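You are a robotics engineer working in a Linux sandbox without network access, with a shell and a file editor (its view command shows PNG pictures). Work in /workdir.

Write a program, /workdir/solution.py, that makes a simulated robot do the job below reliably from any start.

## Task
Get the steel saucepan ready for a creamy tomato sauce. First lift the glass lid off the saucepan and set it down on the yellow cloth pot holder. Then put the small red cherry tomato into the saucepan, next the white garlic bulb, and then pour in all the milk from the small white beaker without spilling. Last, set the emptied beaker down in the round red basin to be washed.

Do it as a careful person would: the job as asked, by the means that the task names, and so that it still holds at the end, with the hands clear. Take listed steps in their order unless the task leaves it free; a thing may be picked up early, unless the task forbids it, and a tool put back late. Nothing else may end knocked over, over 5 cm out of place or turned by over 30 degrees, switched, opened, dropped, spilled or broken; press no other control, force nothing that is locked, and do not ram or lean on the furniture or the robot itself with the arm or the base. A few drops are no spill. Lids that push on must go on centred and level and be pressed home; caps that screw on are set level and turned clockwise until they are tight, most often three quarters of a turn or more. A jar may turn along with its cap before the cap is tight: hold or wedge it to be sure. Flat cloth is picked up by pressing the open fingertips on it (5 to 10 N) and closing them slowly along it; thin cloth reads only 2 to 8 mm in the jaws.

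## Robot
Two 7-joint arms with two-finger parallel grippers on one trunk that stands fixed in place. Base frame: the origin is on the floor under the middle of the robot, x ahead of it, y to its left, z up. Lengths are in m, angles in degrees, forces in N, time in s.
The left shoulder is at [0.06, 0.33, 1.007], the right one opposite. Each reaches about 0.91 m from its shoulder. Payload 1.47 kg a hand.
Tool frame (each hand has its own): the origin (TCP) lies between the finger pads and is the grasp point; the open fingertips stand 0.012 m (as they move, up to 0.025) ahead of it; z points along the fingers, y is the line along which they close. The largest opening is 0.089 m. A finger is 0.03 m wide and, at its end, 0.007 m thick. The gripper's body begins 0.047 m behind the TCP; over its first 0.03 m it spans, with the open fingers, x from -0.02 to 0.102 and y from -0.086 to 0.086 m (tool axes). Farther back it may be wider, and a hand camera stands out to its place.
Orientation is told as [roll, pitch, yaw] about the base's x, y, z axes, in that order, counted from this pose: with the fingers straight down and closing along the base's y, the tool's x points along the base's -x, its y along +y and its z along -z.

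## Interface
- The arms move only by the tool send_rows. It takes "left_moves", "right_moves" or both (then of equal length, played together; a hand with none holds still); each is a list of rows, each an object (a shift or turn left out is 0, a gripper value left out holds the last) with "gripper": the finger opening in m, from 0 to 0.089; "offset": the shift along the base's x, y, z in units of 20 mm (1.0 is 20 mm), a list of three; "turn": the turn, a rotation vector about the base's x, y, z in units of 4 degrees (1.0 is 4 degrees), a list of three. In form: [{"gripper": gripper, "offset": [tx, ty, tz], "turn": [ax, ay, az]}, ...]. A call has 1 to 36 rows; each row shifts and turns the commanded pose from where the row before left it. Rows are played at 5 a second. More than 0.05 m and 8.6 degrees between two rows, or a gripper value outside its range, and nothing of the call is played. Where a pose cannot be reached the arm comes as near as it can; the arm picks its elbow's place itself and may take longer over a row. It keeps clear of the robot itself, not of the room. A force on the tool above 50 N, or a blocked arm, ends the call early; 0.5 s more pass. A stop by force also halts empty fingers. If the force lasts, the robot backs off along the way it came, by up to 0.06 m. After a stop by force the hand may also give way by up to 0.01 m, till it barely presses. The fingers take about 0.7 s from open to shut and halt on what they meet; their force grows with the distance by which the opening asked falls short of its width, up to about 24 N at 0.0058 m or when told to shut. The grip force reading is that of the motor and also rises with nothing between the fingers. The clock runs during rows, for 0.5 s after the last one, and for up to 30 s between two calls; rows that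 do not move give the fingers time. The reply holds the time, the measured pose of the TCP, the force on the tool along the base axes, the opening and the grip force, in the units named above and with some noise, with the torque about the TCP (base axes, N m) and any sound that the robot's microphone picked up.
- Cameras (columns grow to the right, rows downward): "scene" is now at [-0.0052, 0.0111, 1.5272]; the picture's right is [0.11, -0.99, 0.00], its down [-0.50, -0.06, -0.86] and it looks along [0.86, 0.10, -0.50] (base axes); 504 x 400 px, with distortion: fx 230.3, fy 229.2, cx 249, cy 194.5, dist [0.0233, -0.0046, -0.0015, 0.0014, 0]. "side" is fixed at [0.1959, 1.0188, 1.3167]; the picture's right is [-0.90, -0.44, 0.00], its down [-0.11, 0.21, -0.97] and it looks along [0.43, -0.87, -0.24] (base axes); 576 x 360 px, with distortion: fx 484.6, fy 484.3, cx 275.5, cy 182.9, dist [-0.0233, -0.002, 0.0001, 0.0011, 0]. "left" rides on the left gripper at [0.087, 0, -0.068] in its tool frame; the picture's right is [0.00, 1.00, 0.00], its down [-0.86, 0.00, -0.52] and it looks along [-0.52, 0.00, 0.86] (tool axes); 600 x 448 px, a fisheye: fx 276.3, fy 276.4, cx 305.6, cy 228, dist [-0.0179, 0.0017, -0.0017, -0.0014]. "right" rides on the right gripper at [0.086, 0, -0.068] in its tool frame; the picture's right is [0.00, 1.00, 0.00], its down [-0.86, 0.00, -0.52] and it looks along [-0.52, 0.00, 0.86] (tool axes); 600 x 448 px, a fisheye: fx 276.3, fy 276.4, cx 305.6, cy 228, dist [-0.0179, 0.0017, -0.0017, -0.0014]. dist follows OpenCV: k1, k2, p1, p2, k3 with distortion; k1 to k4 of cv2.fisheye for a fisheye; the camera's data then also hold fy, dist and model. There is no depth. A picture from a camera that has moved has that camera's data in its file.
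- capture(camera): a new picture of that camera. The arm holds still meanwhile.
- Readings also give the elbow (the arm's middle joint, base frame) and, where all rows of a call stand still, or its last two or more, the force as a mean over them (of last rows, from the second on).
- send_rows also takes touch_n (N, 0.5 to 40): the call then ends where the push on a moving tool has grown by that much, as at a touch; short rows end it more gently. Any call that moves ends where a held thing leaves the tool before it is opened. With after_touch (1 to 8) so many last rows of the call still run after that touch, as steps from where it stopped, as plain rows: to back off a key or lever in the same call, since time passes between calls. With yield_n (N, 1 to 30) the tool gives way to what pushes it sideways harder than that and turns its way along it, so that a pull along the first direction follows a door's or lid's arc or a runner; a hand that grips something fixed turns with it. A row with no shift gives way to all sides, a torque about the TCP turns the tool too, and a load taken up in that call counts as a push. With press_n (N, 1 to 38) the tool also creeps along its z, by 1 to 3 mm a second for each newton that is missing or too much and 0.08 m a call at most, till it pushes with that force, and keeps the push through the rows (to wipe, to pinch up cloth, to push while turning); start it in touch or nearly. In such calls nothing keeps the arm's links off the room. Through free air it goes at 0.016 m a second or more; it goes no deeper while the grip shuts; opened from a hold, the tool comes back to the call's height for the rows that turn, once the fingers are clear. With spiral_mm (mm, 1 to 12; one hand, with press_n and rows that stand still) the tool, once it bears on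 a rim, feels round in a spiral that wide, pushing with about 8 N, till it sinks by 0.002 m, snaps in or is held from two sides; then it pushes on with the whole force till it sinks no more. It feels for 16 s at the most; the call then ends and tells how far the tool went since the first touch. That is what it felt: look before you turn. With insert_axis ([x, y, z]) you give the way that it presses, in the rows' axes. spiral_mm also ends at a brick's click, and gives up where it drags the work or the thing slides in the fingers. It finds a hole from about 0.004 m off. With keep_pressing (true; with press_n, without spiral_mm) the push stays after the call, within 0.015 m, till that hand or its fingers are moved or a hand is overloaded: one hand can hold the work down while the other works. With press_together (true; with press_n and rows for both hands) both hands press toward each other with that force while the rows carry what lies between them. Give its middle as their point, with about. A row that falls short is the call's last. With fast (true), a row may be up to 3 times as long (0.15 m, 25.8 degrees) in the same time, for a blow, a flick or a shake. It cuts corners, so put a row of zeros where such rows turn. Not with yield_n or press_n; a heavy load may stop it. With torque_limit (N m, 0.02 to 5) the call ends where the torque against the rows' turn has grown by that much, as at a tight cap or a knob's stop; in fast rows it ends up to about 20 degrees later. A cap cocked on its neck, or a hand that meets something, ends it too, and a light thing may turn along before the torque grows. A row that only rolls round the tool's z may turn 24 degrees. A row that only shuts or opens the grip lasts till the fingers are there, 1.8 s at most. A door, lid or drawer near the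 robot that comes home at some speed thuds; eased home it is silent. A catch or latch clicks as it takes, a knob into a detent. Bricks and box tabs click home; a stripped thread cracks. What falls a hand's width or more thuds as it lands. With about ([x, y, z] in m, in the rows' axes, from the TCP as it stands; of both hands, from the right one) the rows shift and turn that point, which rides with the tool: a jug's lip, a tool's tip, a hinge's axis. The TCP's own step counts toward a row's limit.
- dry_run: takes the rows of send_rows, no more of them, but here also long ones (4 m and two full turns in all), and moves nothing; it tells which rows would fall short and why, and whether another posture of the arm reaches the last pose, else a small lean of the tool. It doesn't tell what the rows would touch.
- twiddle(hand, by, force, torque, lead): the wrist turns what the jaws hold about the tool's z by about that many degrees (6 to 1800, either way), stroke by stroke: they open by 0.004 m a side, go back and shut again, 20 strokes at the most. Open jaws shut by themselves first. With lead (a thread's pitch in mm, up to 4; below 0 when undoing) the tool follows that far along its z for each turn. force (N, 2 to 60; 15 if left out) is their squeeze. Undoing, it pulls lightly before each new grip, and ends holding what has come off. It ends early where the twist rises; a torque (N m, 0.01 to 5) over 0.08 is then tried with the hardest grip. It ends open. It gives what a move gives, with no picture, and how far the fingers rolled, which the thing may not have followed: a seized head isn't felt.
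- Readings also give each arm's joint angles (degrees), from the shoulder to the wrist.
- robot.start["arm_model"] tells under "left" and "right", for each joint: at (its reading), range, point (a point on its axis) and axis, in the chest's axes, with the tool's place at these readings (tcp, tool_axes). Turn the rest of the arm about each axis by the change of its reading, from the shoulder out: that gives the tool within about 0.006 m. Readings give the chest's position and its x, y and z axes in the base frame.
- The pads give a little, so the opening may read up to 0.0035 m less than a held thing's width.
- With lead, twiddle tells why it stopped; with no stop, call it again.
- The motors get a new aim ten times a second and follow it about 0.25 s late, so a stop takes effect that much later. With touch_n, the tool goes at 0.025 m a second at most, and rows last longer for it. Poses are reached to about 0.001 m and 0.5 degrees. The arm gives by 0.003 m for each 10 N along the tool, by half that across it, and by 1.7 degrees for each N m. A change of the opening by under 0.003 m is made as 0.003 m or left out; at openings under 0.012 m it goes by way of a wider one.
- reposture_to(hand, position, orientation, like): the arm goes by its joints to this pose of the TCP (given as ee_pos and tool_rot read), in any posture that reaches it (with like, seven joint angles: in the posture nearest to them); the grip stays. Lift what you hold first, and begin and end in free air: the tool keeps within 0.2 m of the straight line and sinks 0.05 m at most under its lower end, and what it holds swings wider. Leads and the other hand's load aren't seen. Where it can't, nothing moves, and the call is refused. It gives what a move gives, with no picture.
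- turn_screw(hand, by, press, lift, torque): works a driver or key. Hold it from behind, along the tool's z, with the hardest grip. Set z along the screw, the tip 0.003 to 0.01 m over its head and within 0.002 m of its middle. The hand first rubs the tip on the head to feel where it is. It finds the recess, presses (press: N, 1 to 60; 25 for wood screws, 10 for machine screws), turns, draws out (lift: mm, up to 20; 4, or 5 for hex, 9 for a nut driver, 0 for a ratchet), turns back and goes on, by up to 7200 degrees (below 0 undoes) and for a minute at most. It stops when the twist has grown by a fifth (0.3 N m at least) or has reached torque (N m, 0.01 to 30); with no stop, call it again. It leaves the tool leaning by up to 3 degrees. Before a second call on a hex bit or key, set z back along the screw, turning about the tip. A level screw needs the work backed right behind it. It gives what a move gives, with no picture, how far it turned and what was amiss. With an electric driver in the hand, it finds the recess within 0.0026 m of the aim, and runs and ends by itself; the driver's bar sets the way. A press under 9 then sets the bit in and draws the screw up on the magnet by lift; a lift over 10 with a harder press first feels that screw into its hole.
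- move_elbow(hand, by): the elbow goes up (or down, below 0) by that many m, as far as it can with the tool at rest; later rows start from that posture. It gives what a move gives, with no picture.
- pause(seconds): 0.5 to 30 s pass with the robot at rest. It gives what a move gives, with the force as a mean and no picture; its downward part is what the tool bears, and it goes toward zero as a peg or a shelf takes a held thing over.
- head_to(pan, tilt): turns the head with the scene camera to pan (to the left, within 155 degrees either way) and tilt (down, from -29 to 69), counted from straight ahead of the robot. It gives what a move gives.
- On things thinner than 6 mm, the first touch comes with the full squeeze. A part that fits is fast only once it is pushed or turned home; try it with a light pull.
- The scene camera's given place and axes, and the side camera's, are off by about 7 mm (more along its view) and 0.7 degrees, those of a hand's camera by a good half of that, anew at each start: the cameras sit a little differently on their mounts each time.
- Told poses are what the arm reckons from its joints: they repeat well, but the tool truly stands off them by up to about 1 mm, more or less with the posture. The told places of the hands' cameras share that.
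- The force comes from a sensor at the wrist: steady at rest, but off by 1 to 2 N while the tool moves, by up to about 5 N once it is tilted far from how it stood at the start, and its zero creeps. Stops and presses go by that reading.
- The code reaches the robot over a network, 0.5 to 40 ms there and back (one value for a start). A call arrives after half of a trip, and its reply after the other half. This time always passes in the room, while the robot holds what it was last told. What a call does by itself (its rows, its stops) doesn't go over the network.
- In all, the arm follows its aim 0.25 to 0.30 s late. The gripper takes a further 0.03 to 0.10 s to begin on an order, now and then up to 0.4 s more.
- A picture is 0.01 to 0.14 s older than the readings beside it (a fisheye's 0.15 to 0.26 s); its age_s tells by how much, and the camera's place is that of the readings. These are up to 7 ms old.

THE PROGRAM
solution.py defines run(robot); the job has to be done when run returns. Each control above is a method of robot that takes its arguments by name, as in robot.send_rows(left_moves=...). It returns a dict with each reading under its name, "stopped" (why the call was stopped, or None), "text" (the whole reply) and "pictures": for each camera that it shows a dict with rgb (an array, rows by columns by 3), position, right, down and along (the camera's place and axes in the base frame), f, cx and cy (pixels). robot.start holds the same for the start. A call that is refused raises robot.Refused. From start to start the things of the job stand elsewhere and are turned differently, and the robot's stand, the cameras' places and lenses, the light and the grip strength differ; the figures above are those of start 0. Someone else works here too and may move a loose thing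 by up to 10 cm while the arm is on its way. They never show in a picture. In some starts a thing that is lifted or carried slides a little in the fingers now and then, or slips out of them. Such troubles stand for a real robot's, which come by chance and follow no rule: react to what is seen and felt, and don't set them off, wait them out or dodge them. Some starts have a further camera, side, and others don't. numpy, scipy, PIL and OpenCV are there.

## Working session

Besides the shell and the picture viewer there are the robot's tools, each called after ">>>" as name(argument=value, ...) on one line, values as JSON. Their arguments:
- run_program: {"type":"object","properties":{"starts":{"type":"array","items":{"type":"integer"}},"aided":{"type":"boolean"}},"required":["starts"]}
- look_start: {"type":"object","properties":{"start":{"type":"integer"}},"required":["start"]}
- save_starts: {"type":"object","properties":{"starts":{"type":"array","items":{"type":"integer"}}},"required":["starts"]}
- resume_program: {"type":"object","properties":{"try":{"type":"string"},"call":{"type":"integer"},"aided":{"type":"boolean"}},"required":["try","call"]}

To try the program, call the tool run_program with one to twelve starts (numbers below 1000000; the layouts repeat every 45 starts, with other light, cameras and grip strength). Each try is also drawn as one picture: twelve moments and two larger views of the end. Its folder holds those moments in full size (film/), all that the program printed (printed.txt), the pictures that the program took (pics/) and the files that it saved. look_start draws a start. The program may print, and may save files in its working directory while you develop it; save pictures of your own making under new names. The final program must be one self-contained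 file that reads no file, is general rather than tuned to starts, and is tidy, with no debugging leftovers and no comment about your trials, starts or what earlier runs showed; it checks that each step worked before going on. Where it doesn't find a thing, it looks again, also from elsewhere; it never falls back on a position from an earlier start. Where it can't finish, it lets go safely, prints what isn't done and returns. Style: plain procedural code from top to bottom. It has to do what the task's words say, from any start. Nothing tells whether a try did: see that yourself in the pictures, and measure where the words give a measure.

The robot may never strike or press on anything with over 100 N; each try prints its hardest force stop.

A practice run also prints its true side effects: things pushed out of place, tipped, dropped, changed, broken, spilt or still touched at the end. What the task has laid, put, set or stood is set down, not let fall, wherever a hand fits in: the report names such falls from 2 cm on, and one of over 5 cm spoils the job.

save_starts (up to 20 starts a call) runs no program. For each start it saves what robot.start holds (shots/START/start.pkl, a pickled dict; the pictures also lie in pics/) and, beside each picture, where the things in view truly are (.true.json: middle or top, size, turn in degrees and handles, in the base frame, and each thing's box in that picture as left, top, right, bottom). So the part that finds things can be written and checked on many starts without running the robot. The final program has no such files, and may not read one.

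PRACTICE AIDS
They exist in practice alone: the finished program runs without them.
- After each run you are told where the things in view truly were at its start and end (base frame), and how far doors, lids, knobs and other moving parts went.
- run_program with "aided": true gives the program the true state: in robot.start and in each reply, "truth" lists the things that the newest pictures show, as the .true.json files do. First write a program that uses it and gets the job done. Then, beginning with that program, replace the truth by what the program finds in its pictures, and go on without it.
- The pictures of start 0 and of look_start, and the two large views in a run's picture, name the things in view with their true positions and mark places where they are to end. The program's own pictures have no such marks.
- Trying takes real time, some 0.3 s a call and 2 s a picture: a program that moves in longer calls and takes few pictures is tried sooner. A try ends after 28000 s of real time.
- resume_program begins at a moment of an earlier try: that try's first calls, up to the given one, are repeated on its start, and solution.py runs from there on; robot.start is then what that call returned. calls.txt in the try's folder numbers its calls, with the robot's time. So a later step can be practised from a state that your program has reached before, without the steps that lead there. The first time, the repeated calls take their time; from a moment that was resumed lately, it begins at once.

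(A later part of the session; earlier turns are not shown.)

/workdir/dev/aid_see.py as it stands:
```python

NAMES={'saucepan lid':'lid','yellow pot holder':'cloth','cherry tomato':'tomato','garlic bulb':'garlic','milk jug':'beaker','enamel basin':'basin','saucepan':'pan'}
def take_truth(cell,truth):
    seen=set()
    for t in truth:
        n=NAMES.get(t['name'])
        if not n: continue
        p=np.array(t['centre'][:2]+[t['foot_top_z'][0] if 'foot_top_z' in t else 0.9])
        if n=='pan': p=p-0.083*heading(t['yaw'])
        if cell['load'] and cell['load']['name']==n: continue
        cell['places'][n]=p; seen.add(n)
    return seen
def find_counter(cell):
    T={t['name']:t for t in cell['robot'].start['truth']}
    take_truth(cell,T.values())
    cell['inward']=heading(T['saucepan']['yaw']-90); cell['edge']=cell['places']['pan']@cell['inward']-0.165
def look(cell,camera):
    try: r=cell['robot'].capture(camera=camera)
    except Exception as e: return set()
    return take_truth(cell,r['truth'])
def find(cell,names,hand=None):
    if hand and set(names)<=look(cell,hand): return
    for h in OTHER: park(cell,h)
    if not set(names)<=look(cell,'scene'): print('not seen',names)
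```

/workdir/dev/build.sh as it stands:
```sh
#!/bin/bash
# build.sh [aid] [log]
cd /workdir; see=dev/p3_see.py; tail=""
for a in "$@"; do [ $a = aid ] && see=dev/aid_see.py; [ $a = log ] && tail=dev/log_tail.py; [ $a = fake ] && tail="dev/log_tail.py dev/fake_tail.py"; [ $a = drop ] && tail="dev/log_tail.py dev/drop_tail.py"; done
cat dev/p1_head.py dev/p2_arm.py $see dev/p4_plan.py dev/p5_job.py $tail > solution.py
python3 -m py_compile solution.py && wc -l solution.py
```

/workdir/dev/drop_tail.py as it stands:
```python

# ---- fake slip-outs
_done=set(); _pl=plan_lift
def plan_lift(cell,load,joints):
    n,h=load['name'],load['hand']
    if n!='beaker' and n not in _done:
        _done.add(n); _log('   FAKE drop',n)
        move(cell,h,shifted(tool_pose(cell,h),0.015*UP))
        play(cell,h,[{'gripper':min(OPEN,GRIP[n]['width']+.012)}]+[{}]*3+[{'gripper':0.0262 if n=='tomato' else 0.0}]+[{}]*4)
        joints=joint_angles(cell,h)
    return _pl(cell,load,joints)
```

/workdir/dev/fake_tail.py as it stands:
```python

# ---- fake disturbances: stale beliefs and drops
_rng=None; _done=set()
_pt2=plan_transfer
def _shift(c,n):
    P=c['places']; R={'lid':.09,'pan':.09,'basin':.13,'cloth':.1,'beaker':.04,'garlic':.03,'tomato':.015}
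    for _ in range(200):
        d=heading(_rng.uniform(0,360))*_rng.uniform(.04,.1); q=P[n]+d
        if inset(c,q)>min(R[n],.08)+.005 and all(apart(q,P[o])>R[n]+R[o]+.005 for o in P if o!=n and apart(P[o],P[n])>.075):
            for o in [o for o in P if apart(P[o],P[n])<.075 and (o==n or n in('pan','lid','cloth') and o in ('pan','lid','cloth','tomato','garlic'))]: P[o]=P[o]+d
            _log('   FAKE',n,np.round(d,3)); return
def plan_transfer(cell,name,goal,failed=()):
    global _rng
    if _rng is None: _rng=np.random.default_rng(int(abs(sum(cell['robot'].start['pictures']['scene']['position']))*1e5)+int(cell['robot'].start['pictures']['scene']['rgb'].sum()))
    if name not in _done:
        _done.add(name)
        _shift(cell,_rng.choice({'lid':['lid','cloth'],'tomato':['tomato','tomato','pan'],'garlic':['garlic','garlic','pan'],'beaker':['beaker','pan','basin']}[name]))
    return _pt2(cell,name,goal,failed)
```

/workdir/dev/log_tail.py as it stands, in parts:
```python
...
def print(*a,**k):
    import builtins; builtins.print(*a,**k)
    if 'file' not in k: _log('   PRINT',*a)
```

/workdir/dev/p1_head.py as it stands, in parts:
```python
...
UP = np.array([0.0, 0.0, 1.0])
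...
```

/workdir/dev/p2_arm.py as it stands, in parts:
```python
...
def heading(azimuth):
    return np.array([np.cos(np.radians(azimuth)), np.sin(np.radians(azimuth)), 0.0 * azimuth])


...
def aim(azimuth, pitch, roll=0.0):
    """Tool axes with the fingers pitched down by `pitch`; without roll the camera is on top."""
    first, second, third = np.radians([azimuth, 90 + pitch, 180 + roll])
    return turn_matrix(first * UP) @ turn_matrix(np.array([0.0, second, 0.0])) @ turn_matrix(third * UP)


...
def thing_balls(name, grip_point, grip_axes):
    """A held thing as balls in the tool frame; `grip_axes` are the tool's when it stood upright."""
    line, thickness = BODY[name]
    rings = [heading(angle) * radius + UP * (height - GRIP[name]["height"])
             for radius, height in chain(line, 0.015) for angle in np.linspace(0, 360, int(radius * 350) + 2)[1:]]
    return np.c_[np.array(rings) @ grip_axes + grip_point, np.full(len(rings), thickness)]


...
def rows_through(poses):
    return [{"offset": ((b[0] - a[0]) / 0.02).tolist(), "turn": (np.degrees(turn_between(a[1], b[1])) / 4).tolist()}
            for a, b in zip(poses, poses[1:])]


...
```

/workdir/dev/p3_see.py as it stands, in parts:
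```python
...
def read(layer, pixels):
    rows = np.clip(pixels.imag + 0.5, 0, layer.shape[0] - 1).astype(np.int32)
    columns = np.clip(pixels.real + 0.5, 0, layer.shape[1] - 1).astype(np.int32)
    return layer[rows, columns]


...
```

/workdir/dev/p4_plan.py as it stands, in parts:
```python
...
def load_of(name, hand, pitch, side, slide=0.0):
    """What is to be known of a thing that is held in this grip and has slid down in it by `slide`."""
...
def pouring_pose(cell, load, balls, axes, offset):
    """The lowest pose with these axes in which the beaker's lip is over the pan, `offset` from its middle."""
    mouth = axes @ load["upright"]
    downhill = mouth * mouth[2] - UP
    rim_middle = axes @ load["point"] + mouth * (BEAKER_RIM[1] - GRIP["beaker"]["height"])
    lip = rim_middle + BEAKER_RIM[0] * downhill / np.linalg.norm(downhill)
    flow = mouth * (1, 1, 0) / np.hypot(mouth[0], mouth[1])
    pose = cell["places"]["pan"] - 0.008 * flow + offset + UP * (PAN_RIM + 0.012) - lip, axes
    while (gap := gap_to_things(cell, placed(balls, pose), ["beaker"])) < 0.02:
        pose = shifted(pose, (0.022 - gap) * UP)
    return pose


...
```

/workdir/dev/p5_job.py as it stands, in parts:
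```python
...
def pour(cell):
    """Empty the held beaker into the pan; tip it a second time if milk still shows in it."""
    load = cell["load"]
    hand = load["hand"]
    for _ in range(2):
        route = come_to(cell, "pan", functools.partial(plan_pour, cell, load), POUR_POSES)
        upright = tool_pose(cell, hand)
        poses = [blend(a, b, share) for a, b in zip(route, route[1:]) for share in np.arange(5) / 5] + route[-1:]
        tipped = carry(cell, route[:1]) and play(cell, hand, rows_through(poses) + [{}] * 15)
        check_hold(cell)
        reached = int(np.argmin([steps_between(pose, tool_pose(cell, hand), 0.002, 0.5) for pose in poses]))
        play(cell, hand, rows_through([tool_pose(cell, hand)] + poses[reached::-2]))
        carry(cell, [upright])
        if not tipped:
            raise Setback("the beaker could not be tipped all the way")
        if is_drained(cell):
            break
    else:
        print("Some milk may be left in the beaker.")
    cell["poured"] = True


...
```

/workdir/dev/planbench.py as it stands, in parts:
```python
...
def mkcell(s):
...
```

View /tmp/m1.png

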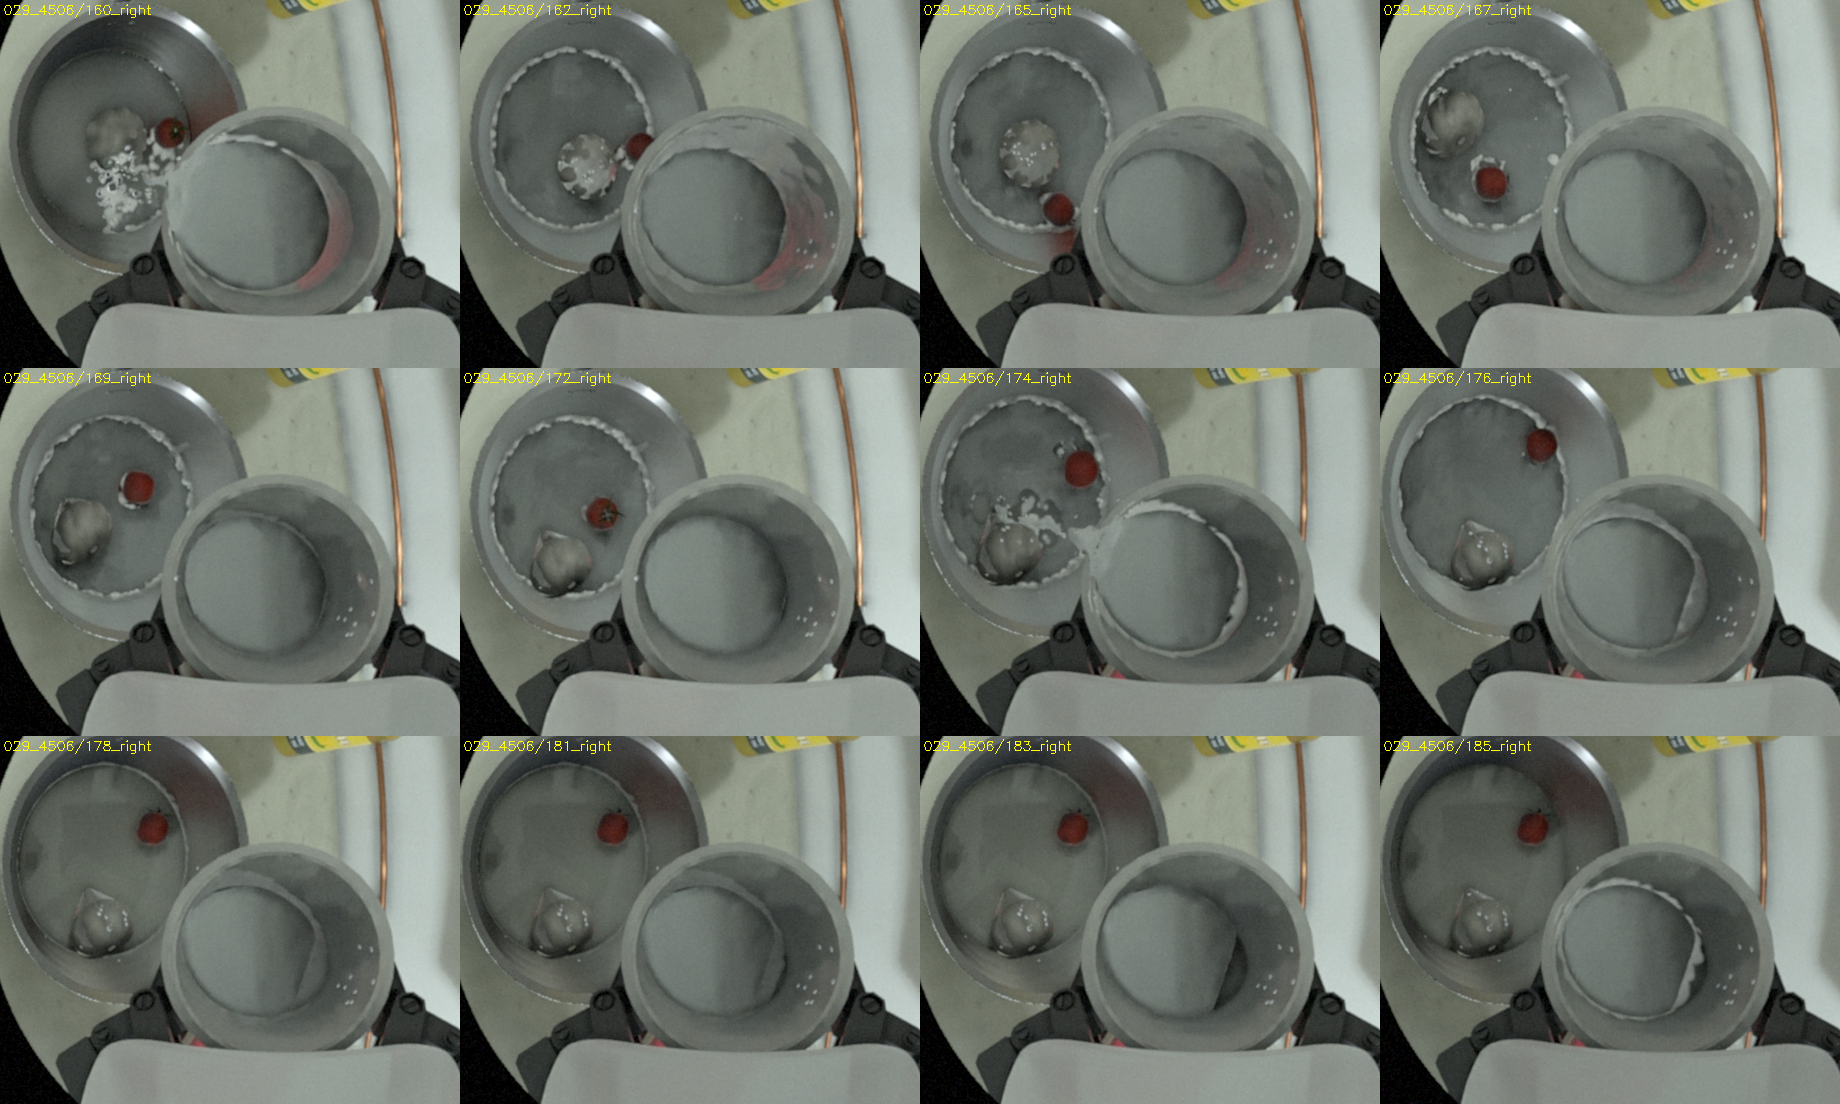

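```bash
cd /workdir; cat > /tmp/lip.py <<'E'
import sys; sys.path.insert(0,'dev')
import planbench as B, numpy as np
from planbench import *
c=mkcell(6); P=c['places']; P['lid']=P['cloth']+0.01*UP; pan=P['pan']
l=load_of('beaker','right',39,1)
pitches=39,25
s,co=np.sin(np.radians(pitches)),np.cos(np.radians(pitches)); full=np.degrees(np.arccos((np.cos(np.radians(110))-s.prod())/co.prod()))
balls=np.vstack([l['balls'],thing_balls('beaker',l['point']-.012*l['upright'],aim(0,39))])
for short in (0,.03):
  for back in (0,.007,.014,.022):
    o=[]
    for p,r in list(zip(np.linspace(*pitches,16),np.linspace(10,full,16)))[3::2]:
        ax=aim(24,p,-r); m=ax@l['upright']; fl=m*(1,1,0)/np.hypot(*m[:2])
        po=pouring_pose(c,l,balls,ax,-short*heading(24)-back*fl)
        dh=m*m[2]-UP; lip=po[0]+ax@l['point']+m*(.085-.052)+.036*dh/np.linalg.norm(dh)-pan
        land=lambda v,z: np.hypot(*(lip+fl*v*np.sqrt(2*(lip[2]-z)/9.81))[:2])
        o.append('%d: h%.0f r%.0f/%.0f/%.0f'%(np.degrees(np.arccos(m[2])),1e3*(lip[2]-.097),1e3*land(0,0),1e3*land(.35,.097),1e3*land(.35,0.01)))
    print(short,back,' | '.join(o))
E
python3 /tmp/lip.py
```

```text
0 0 29: h95 r8/41/59 | 44: h84 r8/38/57 | 59: h64 r8/32/53 | 73: h40 r8/23/48 | 87: h20 r8/14/44 | 99: h12 r8/9/42 | 110: h29 r8/19/46
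0 0.007 29: h97 r15/34/53 | 44: h85 r15/31/51 | 59: h59 r15/23/45 | 73: h38 r15/16/41 | 87: h20 r15/7/37 | 99: h15 r15/4/35 | 110: h32 r15/13/39
0 0.014 29: h100 r22/28/46 | 44: h84 r22/24/43 | 59: h57 r22/16/38 | 73: h36 r22/8/33 | 87: h20 r22/0/30 | 99: h15 r22/3/28 | 110: h32 r22/6/33
0 0.022 29: h102 r30/20/39 | 44: h79 r30/14/34 | 59: h52 r30/6/29 | 73: h36 r30/0/25 | 87: h22 r30/7/22 | 99: h12 r30/13/20 | 110: h31 r30/2/24
0.03 0 29: h95 r29/57/74 | 44: h82 r28/56/74 | 59: h64 r27/53/73 | 73: h42 r26/49/71 | 87: h19 r25/41/68 | 99: h12 r24/38/68 | 110: h12 r23/39/70
0.03 0.007 29: h98 r29/52/68 | 44: h84 r28/51/68 | 59: h65 r26/48/67 | 73: h41 r24/42/64 | 87: h19 r22/35/61 | 99: h12 r20/32/61 | 110: h14 r18/34/64
0.03 0.014 29: h100 r32/47/62 | 44: h86 r29/45/62 | 59: h63 r27/42/60 | 73: h40 r25/36/57 | 87: h20 r22/30/55 | 99: h12 r18/26/55 | 110: h22 r14/31/59
0.03 0.022 29: h101 r36/41/55 | 44: h84 r33/39/55 | 59: h57 r30/34/52 | 73: h36 r27/30/50 | 87: h21 r23/26/48 | 99: h12 r19/21/47 | 110: h28 r13/27/52
```

```bash
cd /workdir && python3 - <<'E'
import re
def sub(f,a,b):
    s=open(f).read(); assert s.count(a)==1,(f,a); open(f,'w').write(s.replace(a,b))
sub('dev/p4_plan.py','cell["places"]["pan"] - 0.008 * flow + offset','cell["places"]["pan"] - 0.02 * flow + offset')
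sub('dev/p4_plan.py','''"""The lowest pose with these axes in which the beaker's lip is over the pan, `offset` from its middle."""''','''"""The lowest pose with these axes in which the milk runs into the pan, `offset` from its middle."""''')
sub('dev/p5_job.py','''"""Empty the held beaker into the pan; tip it a second time if milk still shows in it."""''','''"""Empty the held beaker into the pan in one even roll; tip it a second time if milk still shows in it."""''')
sub('dev/p5_job.py','for share in np.arange(5) / 5] + route[-1:]','for share in (0.0, 0.5)] + route[-1:]')
sub('dev/p5_job.py','rows_through(poses) + [{}] * 15)','rows_through(poses) + [{}] * 18)')
sub('dev/p5_job.py','poses[reached::-2]','poses[reached::-1]')
E
dev/build.sh; nproc; (for r in "0 1 2 3 4 5 6 7 8 9 10" "11 12 13 14 15 16 17 18 19 20 21" "22 23 24 25 26 27 28 29 30 31 32" "33 34 35 36 37 38 39 40 41 42 43 44"; do OMP_NUM_THREADS=1 python3 dev/planbench.py $r > "/tmp/pb_${r%% *}.txt" & done; wait); cat /tmp/pb_0.txt /tmp/pb_11.txt /tmp/pb_22.txt /tmp/pb_33.txt | sed -E 's/^([0-9]+) .*gar [^|]*\| bea/\1 bea/'
```

```text
1206 solution.py
2
Still running in the background as job /tmp/bash_jobs.1000/4c36fb1663b7 (pid 7875).
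```

```bash
cat /tmp/bash_jobs.1000/4c36fb1663b7/stdout /tmp/bash_jobs.1000/4c36fb1663b7/stderr | cut -c1-170
```

```text
1206 solution.py
2
0 bea l39+ 0/0 pour 0 s23 > 3 s20 g9 111s
1 bea l39+ 0/0 pour 0 s23 > 2 s22 g16 94s
2 bea r39+ 0/0 pour 0 s26 > 1 s24 g18 81s
3 bea l39- 0/0 pour 0 s23 > 1 s23 g16 72s
4 bea l39- 0/0 pour 0 s21 > 1 s21 g16 69s
5 bea r39- 0/0 pour 1 s20 > 2 s20 g17 34s
6 bea l35+ 0/0 pour 0 s24 > 5 s18 g1 99s
7 bea l39+ 0/0 pour 0 s23 > 2 s23 g17 82s
8 bea l39+ 0/0 pour 0 s23 > 1 s23 g16 51s
9 bea l39+ 0/0 pour 0 s23 > 2 s23 g17 32s
10 bea l39+ 0/0 pour 0 s23 > 2 s22 g16 57s
11 bea r39+ 0/0 pour 1 s20 > 2 s20 g17 93s
12 bea l39+ 0/0 pour 0 s22 > 3 s20 g9 73s
13 bea l39- 0/0 pour 0 s23 > 2 s22 g16 43s
14 bea l39+ 1/0 pour 0 s36 > 1 s24 g16 63s
15 bea l39+ 0/0 pour 0 s23 > 2 s23 g18 94s
16 bea r39+ 0/0 pour 0 s26 > 1 s26 g16 48s
17 bea l39+ 0/0 pour 0 s23 > 2 s23 g17 54s
18 bea l35+ 0/0 pour 0 s23 > 7 s17 g1 117s
19 bea r39- 0/0 pour 1 s20 > 1 s20 g16 79s
20 bea r39+ 0/0 pour 0 s26 > 1 s26 g16 25s
21 bea l39+ 0/0 pour 0 s23 > 2 s23 g17 64s
22 bea r39+ 0/0 pour 1 s20 > 8 s19 g0 80s
23 bea l39+ 0/0 pour 0 s23 > 2 s23 g17 74s
24 bea l39- 0/0 pour 0 s23 > 3 s18 g14 74s
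25 bea r39+ 0/0 pour 2 s20 > 3 s20 g9 73s
26 bea l39+ 1/0 pour 0 s39 > 1 s24 g16 44s
27 bea r39- 0/0 pour 0 s22 > 1 s22 g16 53s
28 bea l39- 0/0 pour 0 s23 > 1 s23 g16 47s
29 bea l39- 0/0 pour 0 s23 > 2 s23 g17 102s
30 bea l39+ 0/0 pour 0 s23 > 1 s23 g18 98s
31 bea l39+ 0/0 pour 0 s23 > 3 s21 g9 93s
32 bea r39+ 0/0 pour 0 s25 > 1 s25 g18 60s
33 bea r39+ 0/0 pour 0 s26 > 2 s23 g16 112s
34 bea r39+ 0/0 pour 0 s26 > 1 s26 g16 63s
35 bea l39+ 0/0 pour 0 s23 > 1 s23 g17 90s
36 bea l39+ 0/0 pour 0 s23 > 2 s20 g14 61s
37 bea r39- 0/0 pour 1 s21 > 2 s21 g18 67s
38 bea r39+ 0/0 pour 1 s20 > 2 s20 g17 76s
39 bea r39+ 0/0 pour 0 s26 > 1 s26 g16 72s
40 bea r39+ 0/0 pour 0 s26 > 2 s23 g17 36s
41 bea r39+ 0/0 pour 5 s19 > 3 s19 g9 85s
42 bea r39- 0/1 pour 1 s20 > 3 s20 g9 72s
43 bea l35+ 0/0 pour 0 s24 > 5 s18 g1 58s
44 bea l39+ 1/0 pour 0 s36 > 1 s24 g16 20s
```

```bash
cd /workdir && dev/build.sh && cp solution.py dev/final_v2.py
```

```text
1206 solution.py
```

>>> run_program(starts=[9006,9032,9034,9041,9011,9019,9000,9015,9038,9040,9042,9043])

```text
start 9006: the program ran to its end; ended at 328 s after 140 calls; force stops 0; side effects: none; picture: runs/030_start9006/film.png
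truly, at the start (base frame, m): saucepan lid middle [0.73, 0.22, 1.015], turned 0.0 degrees; yellow pot holder middle [0.769, -0.305, 0.905], its own corners [[0.847, -0.382, 0.903], [0.847, -0.381, 0.909], [0.662, -0.309, 0.909], [0.661, -0.313, 0.903]], 58% lying open; cherry tomato middle [0.602, -0.204, 0.914], turned 103.0 degrees; saucepan middle [0.73, 0.303, 0.949], turned 90.0 degrees; garlic bulb middle [0.627, -0.092, 0.926], turned 159.0 degrees; milk jug middle [0.614, 0.046, 0.943], turned 14.0 degrees; enamel basin middle [0.821, -0.057, 0.936], turned -93.0 degrees
truly, at the end (base frame, m): saucepan lid middle [0.765, -0.3, 0.939], turned 3.0 degrees; yellow pot holder middle [0.769, -0.305, 0.905], its own corners [[0.847, -0.382, 0.903], [0.847, -0.38, 0.909], [0.662, -0.309, 0.909], [0.661, -0.313, 0.903]], 58% lying open; cherry tomato middle [0.743, 0.197, 0.919], turned 67.0 degrees; saucepan middle [0.73, 0.303, 0.949], turned 90.0 degrees; garlic bulb middle [0.772, 0.231, 0.931], turned 174.0 degrees; milk jug middle [0.824, -0.054, 0.947], turned -15.0 degrees; enamel basin middle [0.821, -0.057, 0.936], turned -93.0 degrees
truly, parts that move: cooker front left knob turns from 0 (shut) to 160 (open) degrees: 0 at the start, 0 to 0 on the way, 0 at the end; cooker back left knob turns from 0 (shut) to 160 (open) degrees: 0 at the start, 0 to 0 on the way, 0 at the end; microwave start button slides from 0 (shut) to 2 (open) mm: -0 at the start, -0 to -0 on the way, -0 at the end; microwave stop button slides from 0 (shut) to 2 (open) mm: -0 at the start, -0 to -0 on the way, -0 at the end; microwave door turns from 0 (shut) to 100 (open) degrees: 0 at the start, 0 to 0 on the way, 0 at the end; cooker gas cock turns from 0 (shut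) to 90 (open) degrees: 90 at the start, 90 to 90 on the way, 90 at the end; bread bin lid turns from 0 (shut) to 78 (open) degrees: -0 at the start, -0 to -0 on the way, -0 at the end

start 9032: the program ran to its end; ended at 365 s after 147 calls; force stops 0; side effects: none; picture: runs/030_start9032/film.png
truly, at the start (base frame, m): saucepan lid middle [0.68, 0.17, 1.015], turned 0.0 degrees; yellow pot holder middle [0.719, -0.355, 0.905], its own corners [[0.797, -0.432, 0.903], [0.797, -0.431, 0.909], [0.612, -0.359, 0.909], [0.611, -0.363, 0.903]], 58% lying open; cherry tomato middle [0.594, -0.203, 0.914], turned -91.0 degrees; saucepan middle [0.68, 0.253, 0.949], turned 90.0 degrees; garlic bulb middle [0.56, -0.13, 0.926], turned 0.0 degrees; milk jug middle [0.559, -0.03, 0.943], turned 126.0 degrees; enamel basin middle [0.778, -0.111, 0.936], turned 82.0 degrees; microwave stop button middle [0.72, -0.197, 1.489], slid to -0.0 (shut 0.0, open 0.002); microwave start button middle [0.72, -0.24, 1.489], slid to -0.0 (shut 0.0, open 0.002)
truly, at the end (base frame, m): saucepan lid middle [0.723, -0.351, 0.939], turned -31.0 degrees; yellow pot holder middle [0.719, -0.355, 0.905], its own corners [[0.797, -0.432, 0.903], [0.797, -0.431, 0.909], [0.612, -0.359, 0.909], [0.611, -0.363, 0.903]], 58% lying open; cherry tomato middle [0.645, 0.122, 0.92], turned -73.0 degrees; saucepan middle [0.68, 0.253, 0.949], turned 90.0 degrees; garlic bulb middle [0.63, 0.165, 0.934], turned 56.0 degrees; milk jug middle [0.793, -0.106, 0.947], turned 112.0 degrees; enamel basin middle [0.778, -0.111, 0.936], turned 82.0 degrees; cooker front left knob middle [0.45, -0.67, 0.833], turned to 0.0 degrees (shut 0.0, open 160.0); cooker back left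 knob middle [0.45, -0.786, 0.833], turned to 0.0 degrees (shut 0.0, open 160.0)
truly, parts that move: microwave stop button slides from 0 (shut) to 2 (open) mm: -0 at the start, -0 to -0 on the way, -0 at the end; microwave start button slides from 0 (shut) to 2 (open) mm: -0 at the start, -0 to -0 on the way, -0 at the end; cooker front left knob turns from 0 (shut) to 160 (open) degrees: 0 at the start, 0 to 0 on the way, 0 at the end; cooker back left knob turns from 0 (shut) to 160 (open) degrees: 0 at the start, 0 to 0 on the way, 0 at the end; bread bin lid turns from 0 (shut) to 78 (open) degrees: -0 at the start, -0 to -0 on the way, -0 at the end; microwave door turns from 0 (shut) to 100 (open) degrees: 0 at the start, 0 to 0 on the way, 0 at the end; cooker gas cock turns from 0 (shut) to 90 (open) degrees: 90 at the start, 90 to 90 on the way, 90 at the end

start 9034: the program ran to its end; ended at 340 s after 148 calls; force stops 0; side effects: none; picture: runs/030_start9034/film.png
truly, at the start (base frame, m): saucepan lid middle [0.68, 0.17, 1.015], turned 0.0 degrees; yellow pot holder middle [0.719, -0.355, 0.905], its own corners [[0.797, -0.432, 0.903], [0.797, -0.431, 0.909], [0.612, -0.359, 0.909], [0.611, -0.363, 0.903]], 58% lying open; cherry tomato middle [0.575, -0.327, 0.914], turned -33.0 degrees; saucepan middle [0.68, 0.253, 0.949], turned 90.0 degrees; garlic bulb middle [0.573, -0.089, 0.926], turned 38.0 degrees; milk jug middle [0.57, 0.01, 0.943], turned 0.0 degrees; enamel basin middle [0.795, -0.116, 0.936], turned 7.0 degrees; microwave stop button middle [0.72, -0.197, 1.489], slid to -0.0 (shut 0.0, open 0.002); microwave start button middle [0.72, -0.24, 1.489], slid to -0.0 (shut 0.0, open 0.002)
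truly, at the end (base frame, m): saucepan lid middle [0.723, -0.354, 0.939], turned -31.0 degrees; yellow pot holder middle [0.718, -0.355, 0.905], its own corners [[0.797, -0.432, 0.903], [0.796, -0.431, 0.909], [0.612, -0.359, 0.909], [0.61, -0.363, 0.903]], 58% lying open; cherry tomato middle [0.72, 0.161, 0.919], turned 26.0 degrees; saucepan middle [0.68, 0.253, 0.949], turned 90.0 degrees; garlic bulb middle [0.677, 0.187, 0.921], turned -102.0 degrees; milk jug middle [0.809, -0.113, 0.947], turned -18.0 degrees; enamel basin middle [0.795, -0.116, 0.936], turned 7.0 degrees; cooker front left knob middle [0.45, -0.67, 0.833], turned to 0.0 degrees (shut 0.0, open 160.0); cooker back left knob middle [0.45, -0.786, 0.833], turned to 0.0 degrees (shut 0.0, open 160.0)
truly, parts that move: microwave stop button slides from 0 (shut) to 2 (open) mm: -0 at the start, -0 to -0 on the way, -0 at the end; microwave start button slides from 0 (shut) to 2 (open) mm: -0 at the start, -0 to -0 on the way, -0 at the end; cooker front left knob turns from 0 (shut) to 160 (open) degrees: 0 at the start, 0 to 0 on the way, 0 at the end; cooker back left knob turns from 0 (shut) to 160 (open) degrees: 0 at the start, 0 to 0 on the way, 0 at the end; bread bin lid turns from 0 (shut) to 78 (open) degrees: -0 at the start, -0 to -0 on the way, -0 at the end; microwave door turns from 0 (shut) to 100 (open) degrees: 0 at the start, 0 to 0 on the way, 0 at the end; cooker gas cock turns from 0 (shut) to 90 (open) degrees: 90 at the start, 90 to 90 on the way, 90 at the end

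start 9041: the program ran to its end; ended at 318 s after 129 calls; force stops 0; side effects: none; picture: runs/030_start9041/film.png
truly, at the start (base frame, m): saucepan lid middle [0.73, 0.22, 1.015], turned 0.0 degrees; yellow pot holder middle [0.769, -0.305, 0.905], its own corners [[0.847, -0.382, 0.903], [0.847, -0.381, 0.909], [0.662, -0.309, 0.909], [0.661, -0.313, 0.903]], 58% lying open; cherry tomato middle [0.587, -0.202, 0.914], turned -49.0 degrees; saucepan middle [0.73, 0.303, 0.949], turned 90.0 degrees; garlic bulb middle [0.596, -0.101, 0.926], turned -151.0 degrees; milk jug middle [0.605, 0.002, 0.943], turned -168.0 degrees; enamel basin middle [0.855, -0.064, 0.936], turned -83.0 degrees
truly, at the end (base frame, m): saucepan lid middle [0.77, -0.296, 0.939], turned -57.0 degrees; yellow pot holder middle [0.769, -0.305, 0.905], its own corners [[0.847, -0.382, 0.903], [0.847, -0.381, 0.909], [0.662, -0.309, 0.909], [0.661, -0.313, 0.903]], 58% lying open; cherry tomato middle [0.775, 0.267, 0.919], turned -43.0 degrees; saucepan middle [0.73, 0.303, 0.949], turned 90.0 degrees; garlic bulb middle [0.758, 0.18, 0.921], turned -9.0 degrees; milk jug middle [0.855, -0.064, 0.947], turned 150.0 degrees; enamel basin middle [0.855, -0.064, 0.936], turned -83.0 degrees
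truly, parts that move: cooker front left knob turns from 0 (shut) to 160 (open) degrees: 0 at the start, 0 to 0 on the way, 0 at the end; cooker back left knob turns from 0 (shut) to 160 (open) degrees: 0 at the start, 0 to 0 on the way, 0 at the end; microwave start button slides from 0 (shut) to 2 (open) mm: -0 at the start, -0 to -0 on the way, -0 at the end; microwave stop button slides from 0 (shut) to 2 (open) mm: -0 at the start, -0 to -0 on the way, -0 at the end; cooker gas cock turns from 0 (shut) to 90 (open) degrees: 90 at the start, 90 to 90 on the way, 90 at the end; cooker back right knob turns from 0 (shut) to 160 (open) degrees: 0 at the start, 0 to 0 on the way, 0 at the end; cooker front right knob turns from 0 (shut) to 160 (open) degrees: 0 at the start, 0 to 0 on the way, 0 at the end; bread bin lid turns from 0 (shut) to 78 (open) degrees: -0 at the start, -0 to -0 on the way, -0 at the end

start 9011: the program ran to its end; ended at 352 s after 155 calls; force stops 0; side effects: none; picture: runs/030_start9011/film.png
truly, at the start (base frame, m): saucepan lid middle [0.68, 0.22, 1.015], turned 0.0 degrees; yellow pot holder middle [0.719, -0.305, 0.905], its own corners [[0.797, -0.382, 0.903], [0.797, -0.381, 0.909], [0.612, -0.309, 0.909], [0.611, -0.313, 0.903]], 58% lying open; cherry tomato middle [0.622, 0.049, 0.914], turned 59.0 degrees; saucepan middle [0.68, 0.303, 0.949], turned 90.0 degrees; garlic bulb middle [0.54, -0.287, 0.926], turned 158.0 degrees; milk jug middle [0.565, -0.065, 0.943], turned -59.0 degrees; enamel basin middle [0.817, -0.061, 0.936], turned -98.0 degrees
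truly, at the end (base frame, m): saucepan lid middle [0.719, -0.3, 0.939], turned -30.0 degrees; yellow pot holder middle [0.719, -0.305, 0.905], its own corners [[0.797, -0.382, 0.903], [0.797, -0.381, 0.909], [0.612, -0.309, 0.909], [0.611, -0.313, 0.903]], 58% lying open; cherry tomato middle [0.738, 0.211, 0.919], turned -57.0 degrees; saucepan middle [0.68, 0.303, 0.949], turned 90.0 degrees; garlic bulb middle [0.683, 0.218, 0.931], turned -155.0 degrees; milk jug middle [0.83, -0.065, 0.947], turned -47.0 degrees; enamel basin middle [0.817, -0.061, 0.936], turned -98.0 degrees; cooker front left knob middle [0.45, -0.62, 0.833], turned to 0.0 degrees (shut 0.0, open 160.0); cooker back left knob middle [0.45, -0.736, 0.833], turned to 0.0 degrees (shut 0.0, open 160.0)
truly, parts that move: microwave start button slides from 0 (shut) to 2 (open) mm: -0 at the start, -0 to -0 on the way, -0 at the end; microwave stop button slides from 0 (shut) to 2 (open) mm: -0 at the start, -0 to -0 on the way, -0 at the end; cooker front left knob turns from 0 (shut) to 160 (open) degrees: 0 at the start, 0 to 0 on the way, 0 at the end; cooker back left knob turns from 0 (shut) to 160 (open) degrees: 0 at the start, 0 to 0 on the way, 0 at the end; bread bin lid turns from 0 (shut) to 78 (open) degrees: -0 at the start, -0 to -0 on the way, -0 at the end; microwave door turns from 0 (shut) to 100 (open) degrees: 0 at the start, 0 to 0 on the way, 0 at the end; cooker gas cock turns from 0 (shut) to 90 (open) degrees: 90 at the start, 90 to 90 on the way, 90 at the end; cooker back right knob turns from 0 (shut) to 160 (open) degrees: 0 at the start, 0 to 0 on the way, 0 at the end

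start 9019: the program ran to its end; ended at 355 s after 148 calls; force stops 0; side effects: none; picture: runs/030_start9019/film.png
truly, at the start (base frame, m): saucepan lid middle [0.68, 0.22, 1.015], turned 0.0 degrees; yellow pot holder middle [0.719, -0.305, 0.905], its own corners [[0.797, -0.382, 0.903], [0.797, -0.381, 0.909], [0.612, -0.309, 0.909], [0.611, -0.313, 0.903]], 58% lying open; cherry tomato middle [0.568, -0.365, 0.914], turned 21.0 degrees; saucepan middle [0.68, 0.303, 0.949], turned 90.0 degrees; garlic bulb middle [0.574, -0.1, 0.926], turned -138.0 degrees; milk jug middle [0.557, 0.034, 0.943], turned 62.0 degrees; enamel basin middle [0.787, -0.062, 0.936], turned -8.0 degrees; microwave stop button middle [0.72, -0.147, 1.489], slid to -0.0 (shut 0.0, open 0.002); microwave start button middle [0.72, -0.191, 1.489], slid to -0.0 (shut 0.0, open 0.002)
truly, at the end (base frame, m): saucepan lid middle [0.72, -0.299, 0.939], turned -29.0 degrees; yellow pot holder middle [0.719, -0.305, 0.905], its own corners [[0.797, -0.382, 0.903], [0.797, -0.381, 0.909], [0.612, -0.309, 0.909], [0.611, -0.313, 0.903]], 58% lying open; cherry tomato middle [0.706, 0.242, 0.918], turned -163.0 degrees; saucepan middle [0.68, 0.303, 0.949], turned 90.0 degrees; garlic bulb middle [0.664, 0.267, 0.921], turned 93.0 degrees; milk jug middle [0.802, -0.055, 0.947], turned 46.0 degrees; enamel basin middle [0.787, -0.062, 0.936], turned -8.0 degrees; cooker front left knob middle [0.45, -0.62, 0.833], turned to 0.0 degrees (shut 0.0, open 160.0); cooker back left knob middle [0.45, -0.736, 0.833], turned to 0.0 degrees (shut 0.0, open 160.0)
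truly, parts that move: microwave stop button slides from 0 (shut) to 2 (open) mm: -0 at the start, -0 to -0 on the way, -0 at the end; microwave start button slides from 0 (shut) to 2 (open) mm: -0 at the start, -0 to -0 on the way, -0 at the end; cooker front left knob turns from 0 (shut) to 160 (open) degrees: 0 at the start, 0 to 0 on the way, 0 at the end; cooker back left knob turns from 0 (shut) to 160 (open) degrees: 0 at the start, 0 to 0 on the way, 0 at the end; bread bin lid turns from 0 (shut) to 78 (open) degrees: -0 at the start, -0 to -0 on the way, -0 at the end; microwave door turns from 0 (shut) to 100 (open) degrees: 0 at the start, 0 to 0 on the way, 0 at the end; cooker gas cock turns from 0 (shut) to 90 (open) degrees: 90 at the start, 90 to 90 on the way, 90 at the end; right grocery cupboard door turns from 0 (shut) to 100 (open) degrees: 0 at the start, 0 to 0 on the way, 0 at the end

start 9000: the program ran to its end; ended at 323 s after 137 calls; force stops 0; side effects: none; picture: runs/030_start9000/film.png
truly, at the start (base frame, m): saucepan lid middle [0.68, 0.27, 1.015], turned 0.0 degrees; yellow pot holder middle [0.719, -0.255, 0.905], its own corners [[0.797, -0.332, 0.903], [0.797, -0.331, 0.909], [0.612, -0.259, 0.909], [0.611, -0.263, 0.903]], 58% lying open; cherry tomato middle [0.555, -0.307, 0.914], turned 55.0 degrees; saucepan middle [0.68, 0.353, 0.949], turned 90.0 degrees; garlic bulb middle [0.549, -0.197, 0.926], turned -58.0 degrees; milk jug middle [0.554, 0.098, 0.943], turned -171.0 degrees; enamel basin middle [0.834, 0.006, 0.936], turned 91.0 degrees
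truly, at the end (base frame, m): saucepan lid middle [0.721, -0.252, 0.939], turned 14.0 degrees; yellow pot holder middle [0.719, -0.255, 0.905], its own corners [[0.797, -0.332, 0.903], [0.797, -0.331, 0.909], [0.612, -0.259, 0.909], [0.611, -0.263, 0.903]], 58% lying open; cherry tomato middle [0.728, 0.313, 0.919], turned -124.0 degrees; saucepan middle [0.68, 0.353, 0.949], turned 90.0 degrees; garlic bulb middle [0.673, 0.271, 0.921], turned 132.0 degrees; milk jug middle [0.833, 0.008, 0.947], turned -138.0 degrees; enamel basin middle [0.834, 0.006, 0.936], turned 91.0 degrees; cooker back left knob middle [0.45, -0.686, 0.833], turned to 0.0 degrees (shut 0.0, open 160.0); cooker front left knob middle [0.45, -0.57, 0.833], turned to 0.0 degrees (shut 0.0, open 160.0)
truly, parts that move: cooker front left knob turns from 0 (shut) to 160 (open) degrees: 0 at the start, 0 to 0 on the way, 0 at the end; cooker back left knob turns from 0 (shut) to 160 (open) degrees: 0 at the start, 0 to 0 on the way, 0 at the end; cooker back right knob turns from 0 (shut) to 160 (open) degrees: 0 at the start, 0 to 0 on the way, 0 at the end; cooker gas cock turns from 0 (shut) to 90 (open) degrees: 90 at the start, 90 to 90 on the way, 90 at the end; right grocery cupboard door turns from 0 (shut) to 100 (open) degrees: 0 at the start, 0 to 0 on the way, 0 at the end; bread bin lid turns from 0 (shut) to 78 (open) degrees: -0 at the start, -0 to -0 on the way, -0 at the end

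start 9015: the program ran to its end; ended at 333 s after 139 calls; force stops 0; side effects: none; picture: runs/030_start9015/film.png
truly, at the start (base frame, m): saucepan lid middle [0.68, 0.27, 1.015], turned 0.0 degrees; yellow pot holder middle [0.719, -0.255, 0.905], its own corners [[0.797, -0.332, 0.903], [0.797, -0.331, 0.909], [0.612, -0.259, 0.909], [0.611, -0.263, 0.903]], 58% lying open; cherry tomato middle [0.566, -0.286, 0.914], turned -105.0 degrees; saucepan middle [0.68, 0.353, 0.949], turned 90.0 degrees; garlic bulb middle [0.589, -0.1, 0.926], turned -73.0 degrees; milk jug middle [0.551, 0.086, 0.943], turned -155.0 degrees; enamel basin middle [0.81, 0.023, 0.936], turned 87.0 degrees
truly, at the end (base frame, m): saucepan lid middle [0.715, -0.254, 0.939], turned 13.0 degrees; yellow pot holder middle [0.719, -0.255, 0.905], its own corners [[0.797, -0.332, 0.903], [0.797, -0.331, 0.909], [0.612, -0.259, 0.908], [0.611, -0.263, 0.903]], 58% lying open; cherry tomato middle [0.696, 0.214, 0.918], turned 162.0 degrees; saucepan middle [0.68, 0.353, 0.949], turned 90.0 degrees; garlic bulb middle [0.701, 0.291, 0.921], turned 84.0 degrees; milk jug middle [0.816, 0.011, 0.947], turned -132.0 degrees; enamel basin middle [0.81, 0.023, 0.936], turned 87.0 degrees; cooker back left knob middle [0.45, -0.686, 0.833], turned to 0.0 degrees (shut 0.0, open 160.0); cooker front left knob middle [0.45, -0.57, 0.833], turned to 0.0 degrees (shut 0.0, open 160.0)
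truly, parts that move: cooker front left knob turns from 0 (shut) to 160 (open) degrees: 0 at the start, 0 to 0 on the way, 0 at the end; cooker back left knob turns from 0 (shut) to 160 (open) degrees: 0 at the start, 0 to 0 on the way, 0 at the end; microwave stop button slides from 0 (shut) to 2 (open) mm: -0 at the start, -0 to -0 on the way, -0 at the end; cooker back right knob turns from 0 (shut) to 160 (open) degrees: 0 at the start, 0 to 0 on the way, 0 at the end; cooker gas cock turns from 0 (shut) to 90 (open) degrees: 90 at the start, 90 to 90 on the way, 90 at the end; microwave time dial turns from 0 (shut) to 330 (open) degrees: -0 at the start, -0 to -0 on the way, -0 at the end; right grocery cupboard door turns from 0 (shut) to 100 (open) degrees: 0 at the start, 0 to 0 on the way, 0 at the end; bread bin lid turns from 0 (shut) to 78 (open) degrees: -0 at the start, -0 to -0 on the way, -0 at the end

start 9038: the program ran to its end; ended at 383 s after 169 calls; force stops 0; side effects: none; picture: runs/030_start9038/film.png
truly, at the start (base frame, m): saucepan lid middle [0.68, 0.22, 1.015], turned 0.0 degrees; yellow pot holder middle [0.719, -0.305, 0.905], its own corners [[0.797, -0.382, 0.903], [0.797, -0.381, 0.909], [0.612, -0.309, 0.909], [0.611, -0.313, 0.903]], 58% lying open; cherry tomato middle [0.577, -0.212, 0.914], turned -101.0 degrees; saucepan middle [0.68, 0.303, 0.949], turned 90.0 degrees; garlic bulb middle [0.554, -0.292, 0.926], turned -179.0 degrees; milk jug middle [0.573, 0.031, 0.943], turned 83.0 degrees; enamel basin middle [0.806, -0.025, 0.936], turned 90.0 degrees
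truly, at the end (base frame, m): saucepan lid middle [0.726, -0.3, 0.939], turned -29.0 degrees; yellow pot holder middle [0.719, -0.305, 0.905], its own corners [[0.797, -0.382, 0.903], [0.797, -0.381, 0.909], [0.612, -0.309, 0.909], [0.611, -0.313, 0.903]], 58% lying open; cherry tomato middle [0.74, 0.199, 0.919], turned 12.0 degrees; saucepan middle [0.68, 0.303, 0.949], turned 90.0 degrees; garlic bulb middle [0.696, 0.262, 0.924], turned 34.0 degrees; milk jug middle [0.806, -0.021, 0.947], turned 77.0 degrees; enamel basin middle [0.806, -0.025, 0.936], turned 89.0 degrees; cooker front left knob middle [0.45, -0.62, 0.833], turned to 0.0 degrees (shut 0.0, open 160.0); cooker back left knob middle [0.45, -0.736, 0.833], turned to 0.0 degrees (shut 0.0, open 160.0)
truly, parts that move: cooker front left knob turns from 0 (shut) to 160 (open) degrees: 0 at the start, 0 to 0 on the way, 0 at the end; cooker back left knob turns from 0 (shut) to 160 (open) degrees: 0 at the start, 0 to 0 on the way, 0 at the end; bread bin lid turns from 0 (shut) to 78 (open) degrees: -0 at the start, -0 to -0 on the way, -0 at the end; cooker gas cock turns from 0 (shut) to 90 (open) degrees: 90 at the start, 90 to 90 on the way, 90 at the end; cooker back right knob turns from 0 (shut) to 160 (open) degrees: 0 at the start, 0 to 0 on the way, 0 at the end

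start 9040: the program ran to its end; ended at 290 s after 129 calls; force stops 0; side effects: none; picture: runs/030_start9040/film.png
truly, at the start (base frame, m): saucepan lid middle [0.68, 0.17, 1.015], turned 0.0 degrees; yellow pot holder middle [0.719, -0.355, 0.905], its own corners [[0.797, -0.432, 0.903], [0.797, -0.431, 0.909], [0.612, -0.359, 0.909], [0.611, -0.363, 0.903]], 58% lying open; cherry tomato middle [0.53, -0.215, 0.914], turned 60.0 degrees; saucepan middle [0.68, 0.253, 0.949], turned 90.0 degrees; garlic bulb middle [0.61, -0.107, 0.926], turned -114.0 degrees; milk jug middle [0.594, 0.026, 0.943], turned -89.0 degrees; enamel basin middle [0.827, -0.108, 0.936], turned 95.0 degrees
truly, at the end (base frame, m): saucepan lid middle [0.719, -0.346, 0.939], turned -31.0 degrees; yellow pot holder middle [0.719, -0.355, 0.905], its own corners [[0.797, -0.432, 0.903], [0.797, -0.431, 0.909], [0.612, -0.359, 0.909], [0.611, -0.363, 0.903]], 58% lying open; cherry tomato middle [0.669, 0.11, 0.919], turned -30.0 degrees; saucepan middle [0.68, 0.253, 0.949], turned 90.0 degrees; garlic bulb middle [0.704, 0.194, 0.923], turned -128.0 degrees; milk jug middle [0.845, -0.104, 0.947], turned -117.0 degrees; enamel basin middle [0.827, -0.108, 0.936], turned 95.0 degrees; cooker front left knob middle [0.45, -0.67, 0.833], turned to 0.0 degrees (shut 0.0, open 160.0); cooker back left knob middle [0.45, -0.786, 0.833], turned to 0.0 degrees (shut 0.0, open 160.0)
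truly, parts that move: microwave start button slides from 0 (shut) to 2 (open) mm: -0 at the start, -0 to -0 on the way, -0 at the end; microwave stop button slides from 0 (shut) to 2 (open) mm: -0 at the start, -0 to -0 on the way, -0 at the end; cooker front left knob turns from 0 (shut) to 160 (open) degrees: 0 at the start, 0 to 0 on the way, 0 at the end; cooker back left knob turns from 0 (shut) to 160 (open) degrees: 0 at the start, 0 to 0 on the way, 0 at the end; bread bin lid turns from 0 (shut) to 78 (open) degrees: -0 at the start, -0 to -0 on the way, -0 at the end; microwave door turns from 0 (shut) to 100 (open) degrees: 0 at the start, 0 to 0 on the way, 0 at the end; cooker gas cock turns from 0 (shut) to 90 (open) degrees: 90 at the start, 90 to 90 on the way, 90 at the end

start 9042: the program ran to its end; ended at 355 s after 151 calls; force stops 0; side effects: none; picture: runs/030_start9042/film.png
truly, at the start (base frame, m): saucepan lid middle [0.68, 0.22, 1.015], turned 0.0 degrees; yellow pot holder middle [0.719, -0.305, 0.905], its own corners [[0.797, -0.382, 0.903], [0.797, -0.381, 0.909], [0.612, -0.309, 0.909], [0.611, -0.313, 0.903]], 58% lying open; cherry tomato middle [0.643, -0.179, 0.914], turned -20.0 degrees; saucepan middle [0.68, 0.303, 0.949], turned 90.0 degrees; garlic bulb middle [0.543, -0.038, 0.926], turned -170.0 degrees; milk jug middle [0.541, 0.222, 0.943], turned 90.0 degrees; enamel basin middle [0.837, -0.044, 0.936], turned -102.0 degrees
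truly, at the end (base frame, m): saucepan lid middle [0.718, -0.297, 0.939], turned -28.0 degrees; yellow pot holder middle [0.719, -0.305, 0.905], its own corners [[0.797, -0.382, 0.903], [0.797, -0.38, 0.909], [0.612, -0.309, 0.909], [0.611, -0.313, 0.903]], 58% lying open; cherry tomato middle [0.692, 0.165, 0.919], turned -26.0 degrees; saucepan middle [0.68, 0.303, 0.949], turned 90.0 degrees; garlic bulb middle [0.681, 0.246, 0.931], turned -150.0 degrees; milk jug middle [0.84, -0.04, 0.947], turned 83.0 degrees; enamel basin middle [0.837, -0.044, 0.936], turned -102.0 degrees; cooker front left knob middle [0.45, -0.62, 0.833], turned to 0.0 degrees (shut 0.0, open 160.0); cooker back left knob middle [0.45, -0.736, 0.833], turned to 0.0 degrees (shut 0.0, open 160.0)
truly, parts that move: cooker front left knob turns from 0 (shut) to 160 (open) degrees: 0 at the start, 0 to 0 on the way, 0 at the end; cooker back left knob turns from 0 (shut) to 160 (open) degrees: 0 at the start, 0 to 0 on the way, 0 at the end; bread bin lid turns from 0 (shut) to 78 (open) degrees: -0 at the start, -0 to -0 on the way, -0 at the end; microwave door turns from 0 (shut) to 100 (open) degrees: 0 at the start, 0 to 0 on the way, 0 at the end; cooker gas cock turns from 0 (shut) to 90 (open) degrees: 90 at the start, 90 to 90 on the way, 90 at the end; left grocery cupboard door turns from 0 (shut) to 100 (open) degrees: 0 at the start, 0 to 0 on the way, 0 at the end

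start 9043: the program ran to its end; ended at 405 s after 172 calls; force stops 0; side effects: none; picture: runs/030_start9043/film.png
truly, at the start (base frame, m): saucepan lid middle [0.73, 0.22, 1.015], turned 0.0 degrees; yellow pot holder middle [0.769, -0.305, 0.905], its own corners [[0.847, -0.382, 0.903], [0.847, -0.381, 0.909], [0.662, -0.309, 0.909], [0.661, -0.313, 0.903]], 58% lying open; cherry tomato middle [0.616, -0.257, 0.914], turned 23.0 degrees; saucepan middle [0.73, 0.303, 0.949], turned 90.0 degrees; garlic bulb middle [0.606, -0.172, 0.926], turned 48.0 degrees; milk jug middle [0.604, 0.05, 0.943], turned 10.0 degrees; enamel basin middle [0.825, -0.048, 0.936], turned 98.0 degrees
truly, at the end (base frame, m): saucepan lid middle [0.771, -0.302, 0.939], turned -57.0 degrees; yellow pot holder middle [0.769, -0.305, 0.905], its own corners [[0.847, -0.382, 0.903], [0.847, -0.381, 0.909], [0.662, -0.309, 0.909], [0.661, -0.313, 0.903]], 58% lying open; cherry tomato middle [0.753, 0.278, 0.918], turned 127.0 degrees; saucepan middle [0.73, 0.303, 0.949], turned 90.0 degrees; garlic bulb middle [0.749, 0.211, 0.922], turned 93.0 degrees; milk jug middle [0.825, -0.045, 0.947], turned -9.0 degrees; enamel basin middle [0.825, -0.048, 0.936], turned 98.0 degrees
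truly, parts that move: cooker front left knob turns from 0 (shut) to 160 (open) degrees: 0 at the start, 0 to 0 on the way, 0 at the end; bread bin lid turns from 0 (shut) to 78 (open) degrees: -0 at the start, -0 to -0 on the way, -0 at the end; cooker back left knob turns from 0 (shut) to 160 (open) degrees: 0 at the start, 0 to 0 on the way, 0 at the end; microwave stop button slides from 0 (shut) to 2 (open) mm: -0 at the start, -0 to -0 on the way, -0 at the end; microwave time dial turns from 0 (shut) to 330 (open) degrees: -0 at the start, -0 to -0 on the way, -0 at the end; cooker gas cock turns from 0 (shut) to 90 (open) degrees: 90 at the start, 90 to 90 on the way, 90 at the end
Trying again: the beaker sits badly in the fingers.
```

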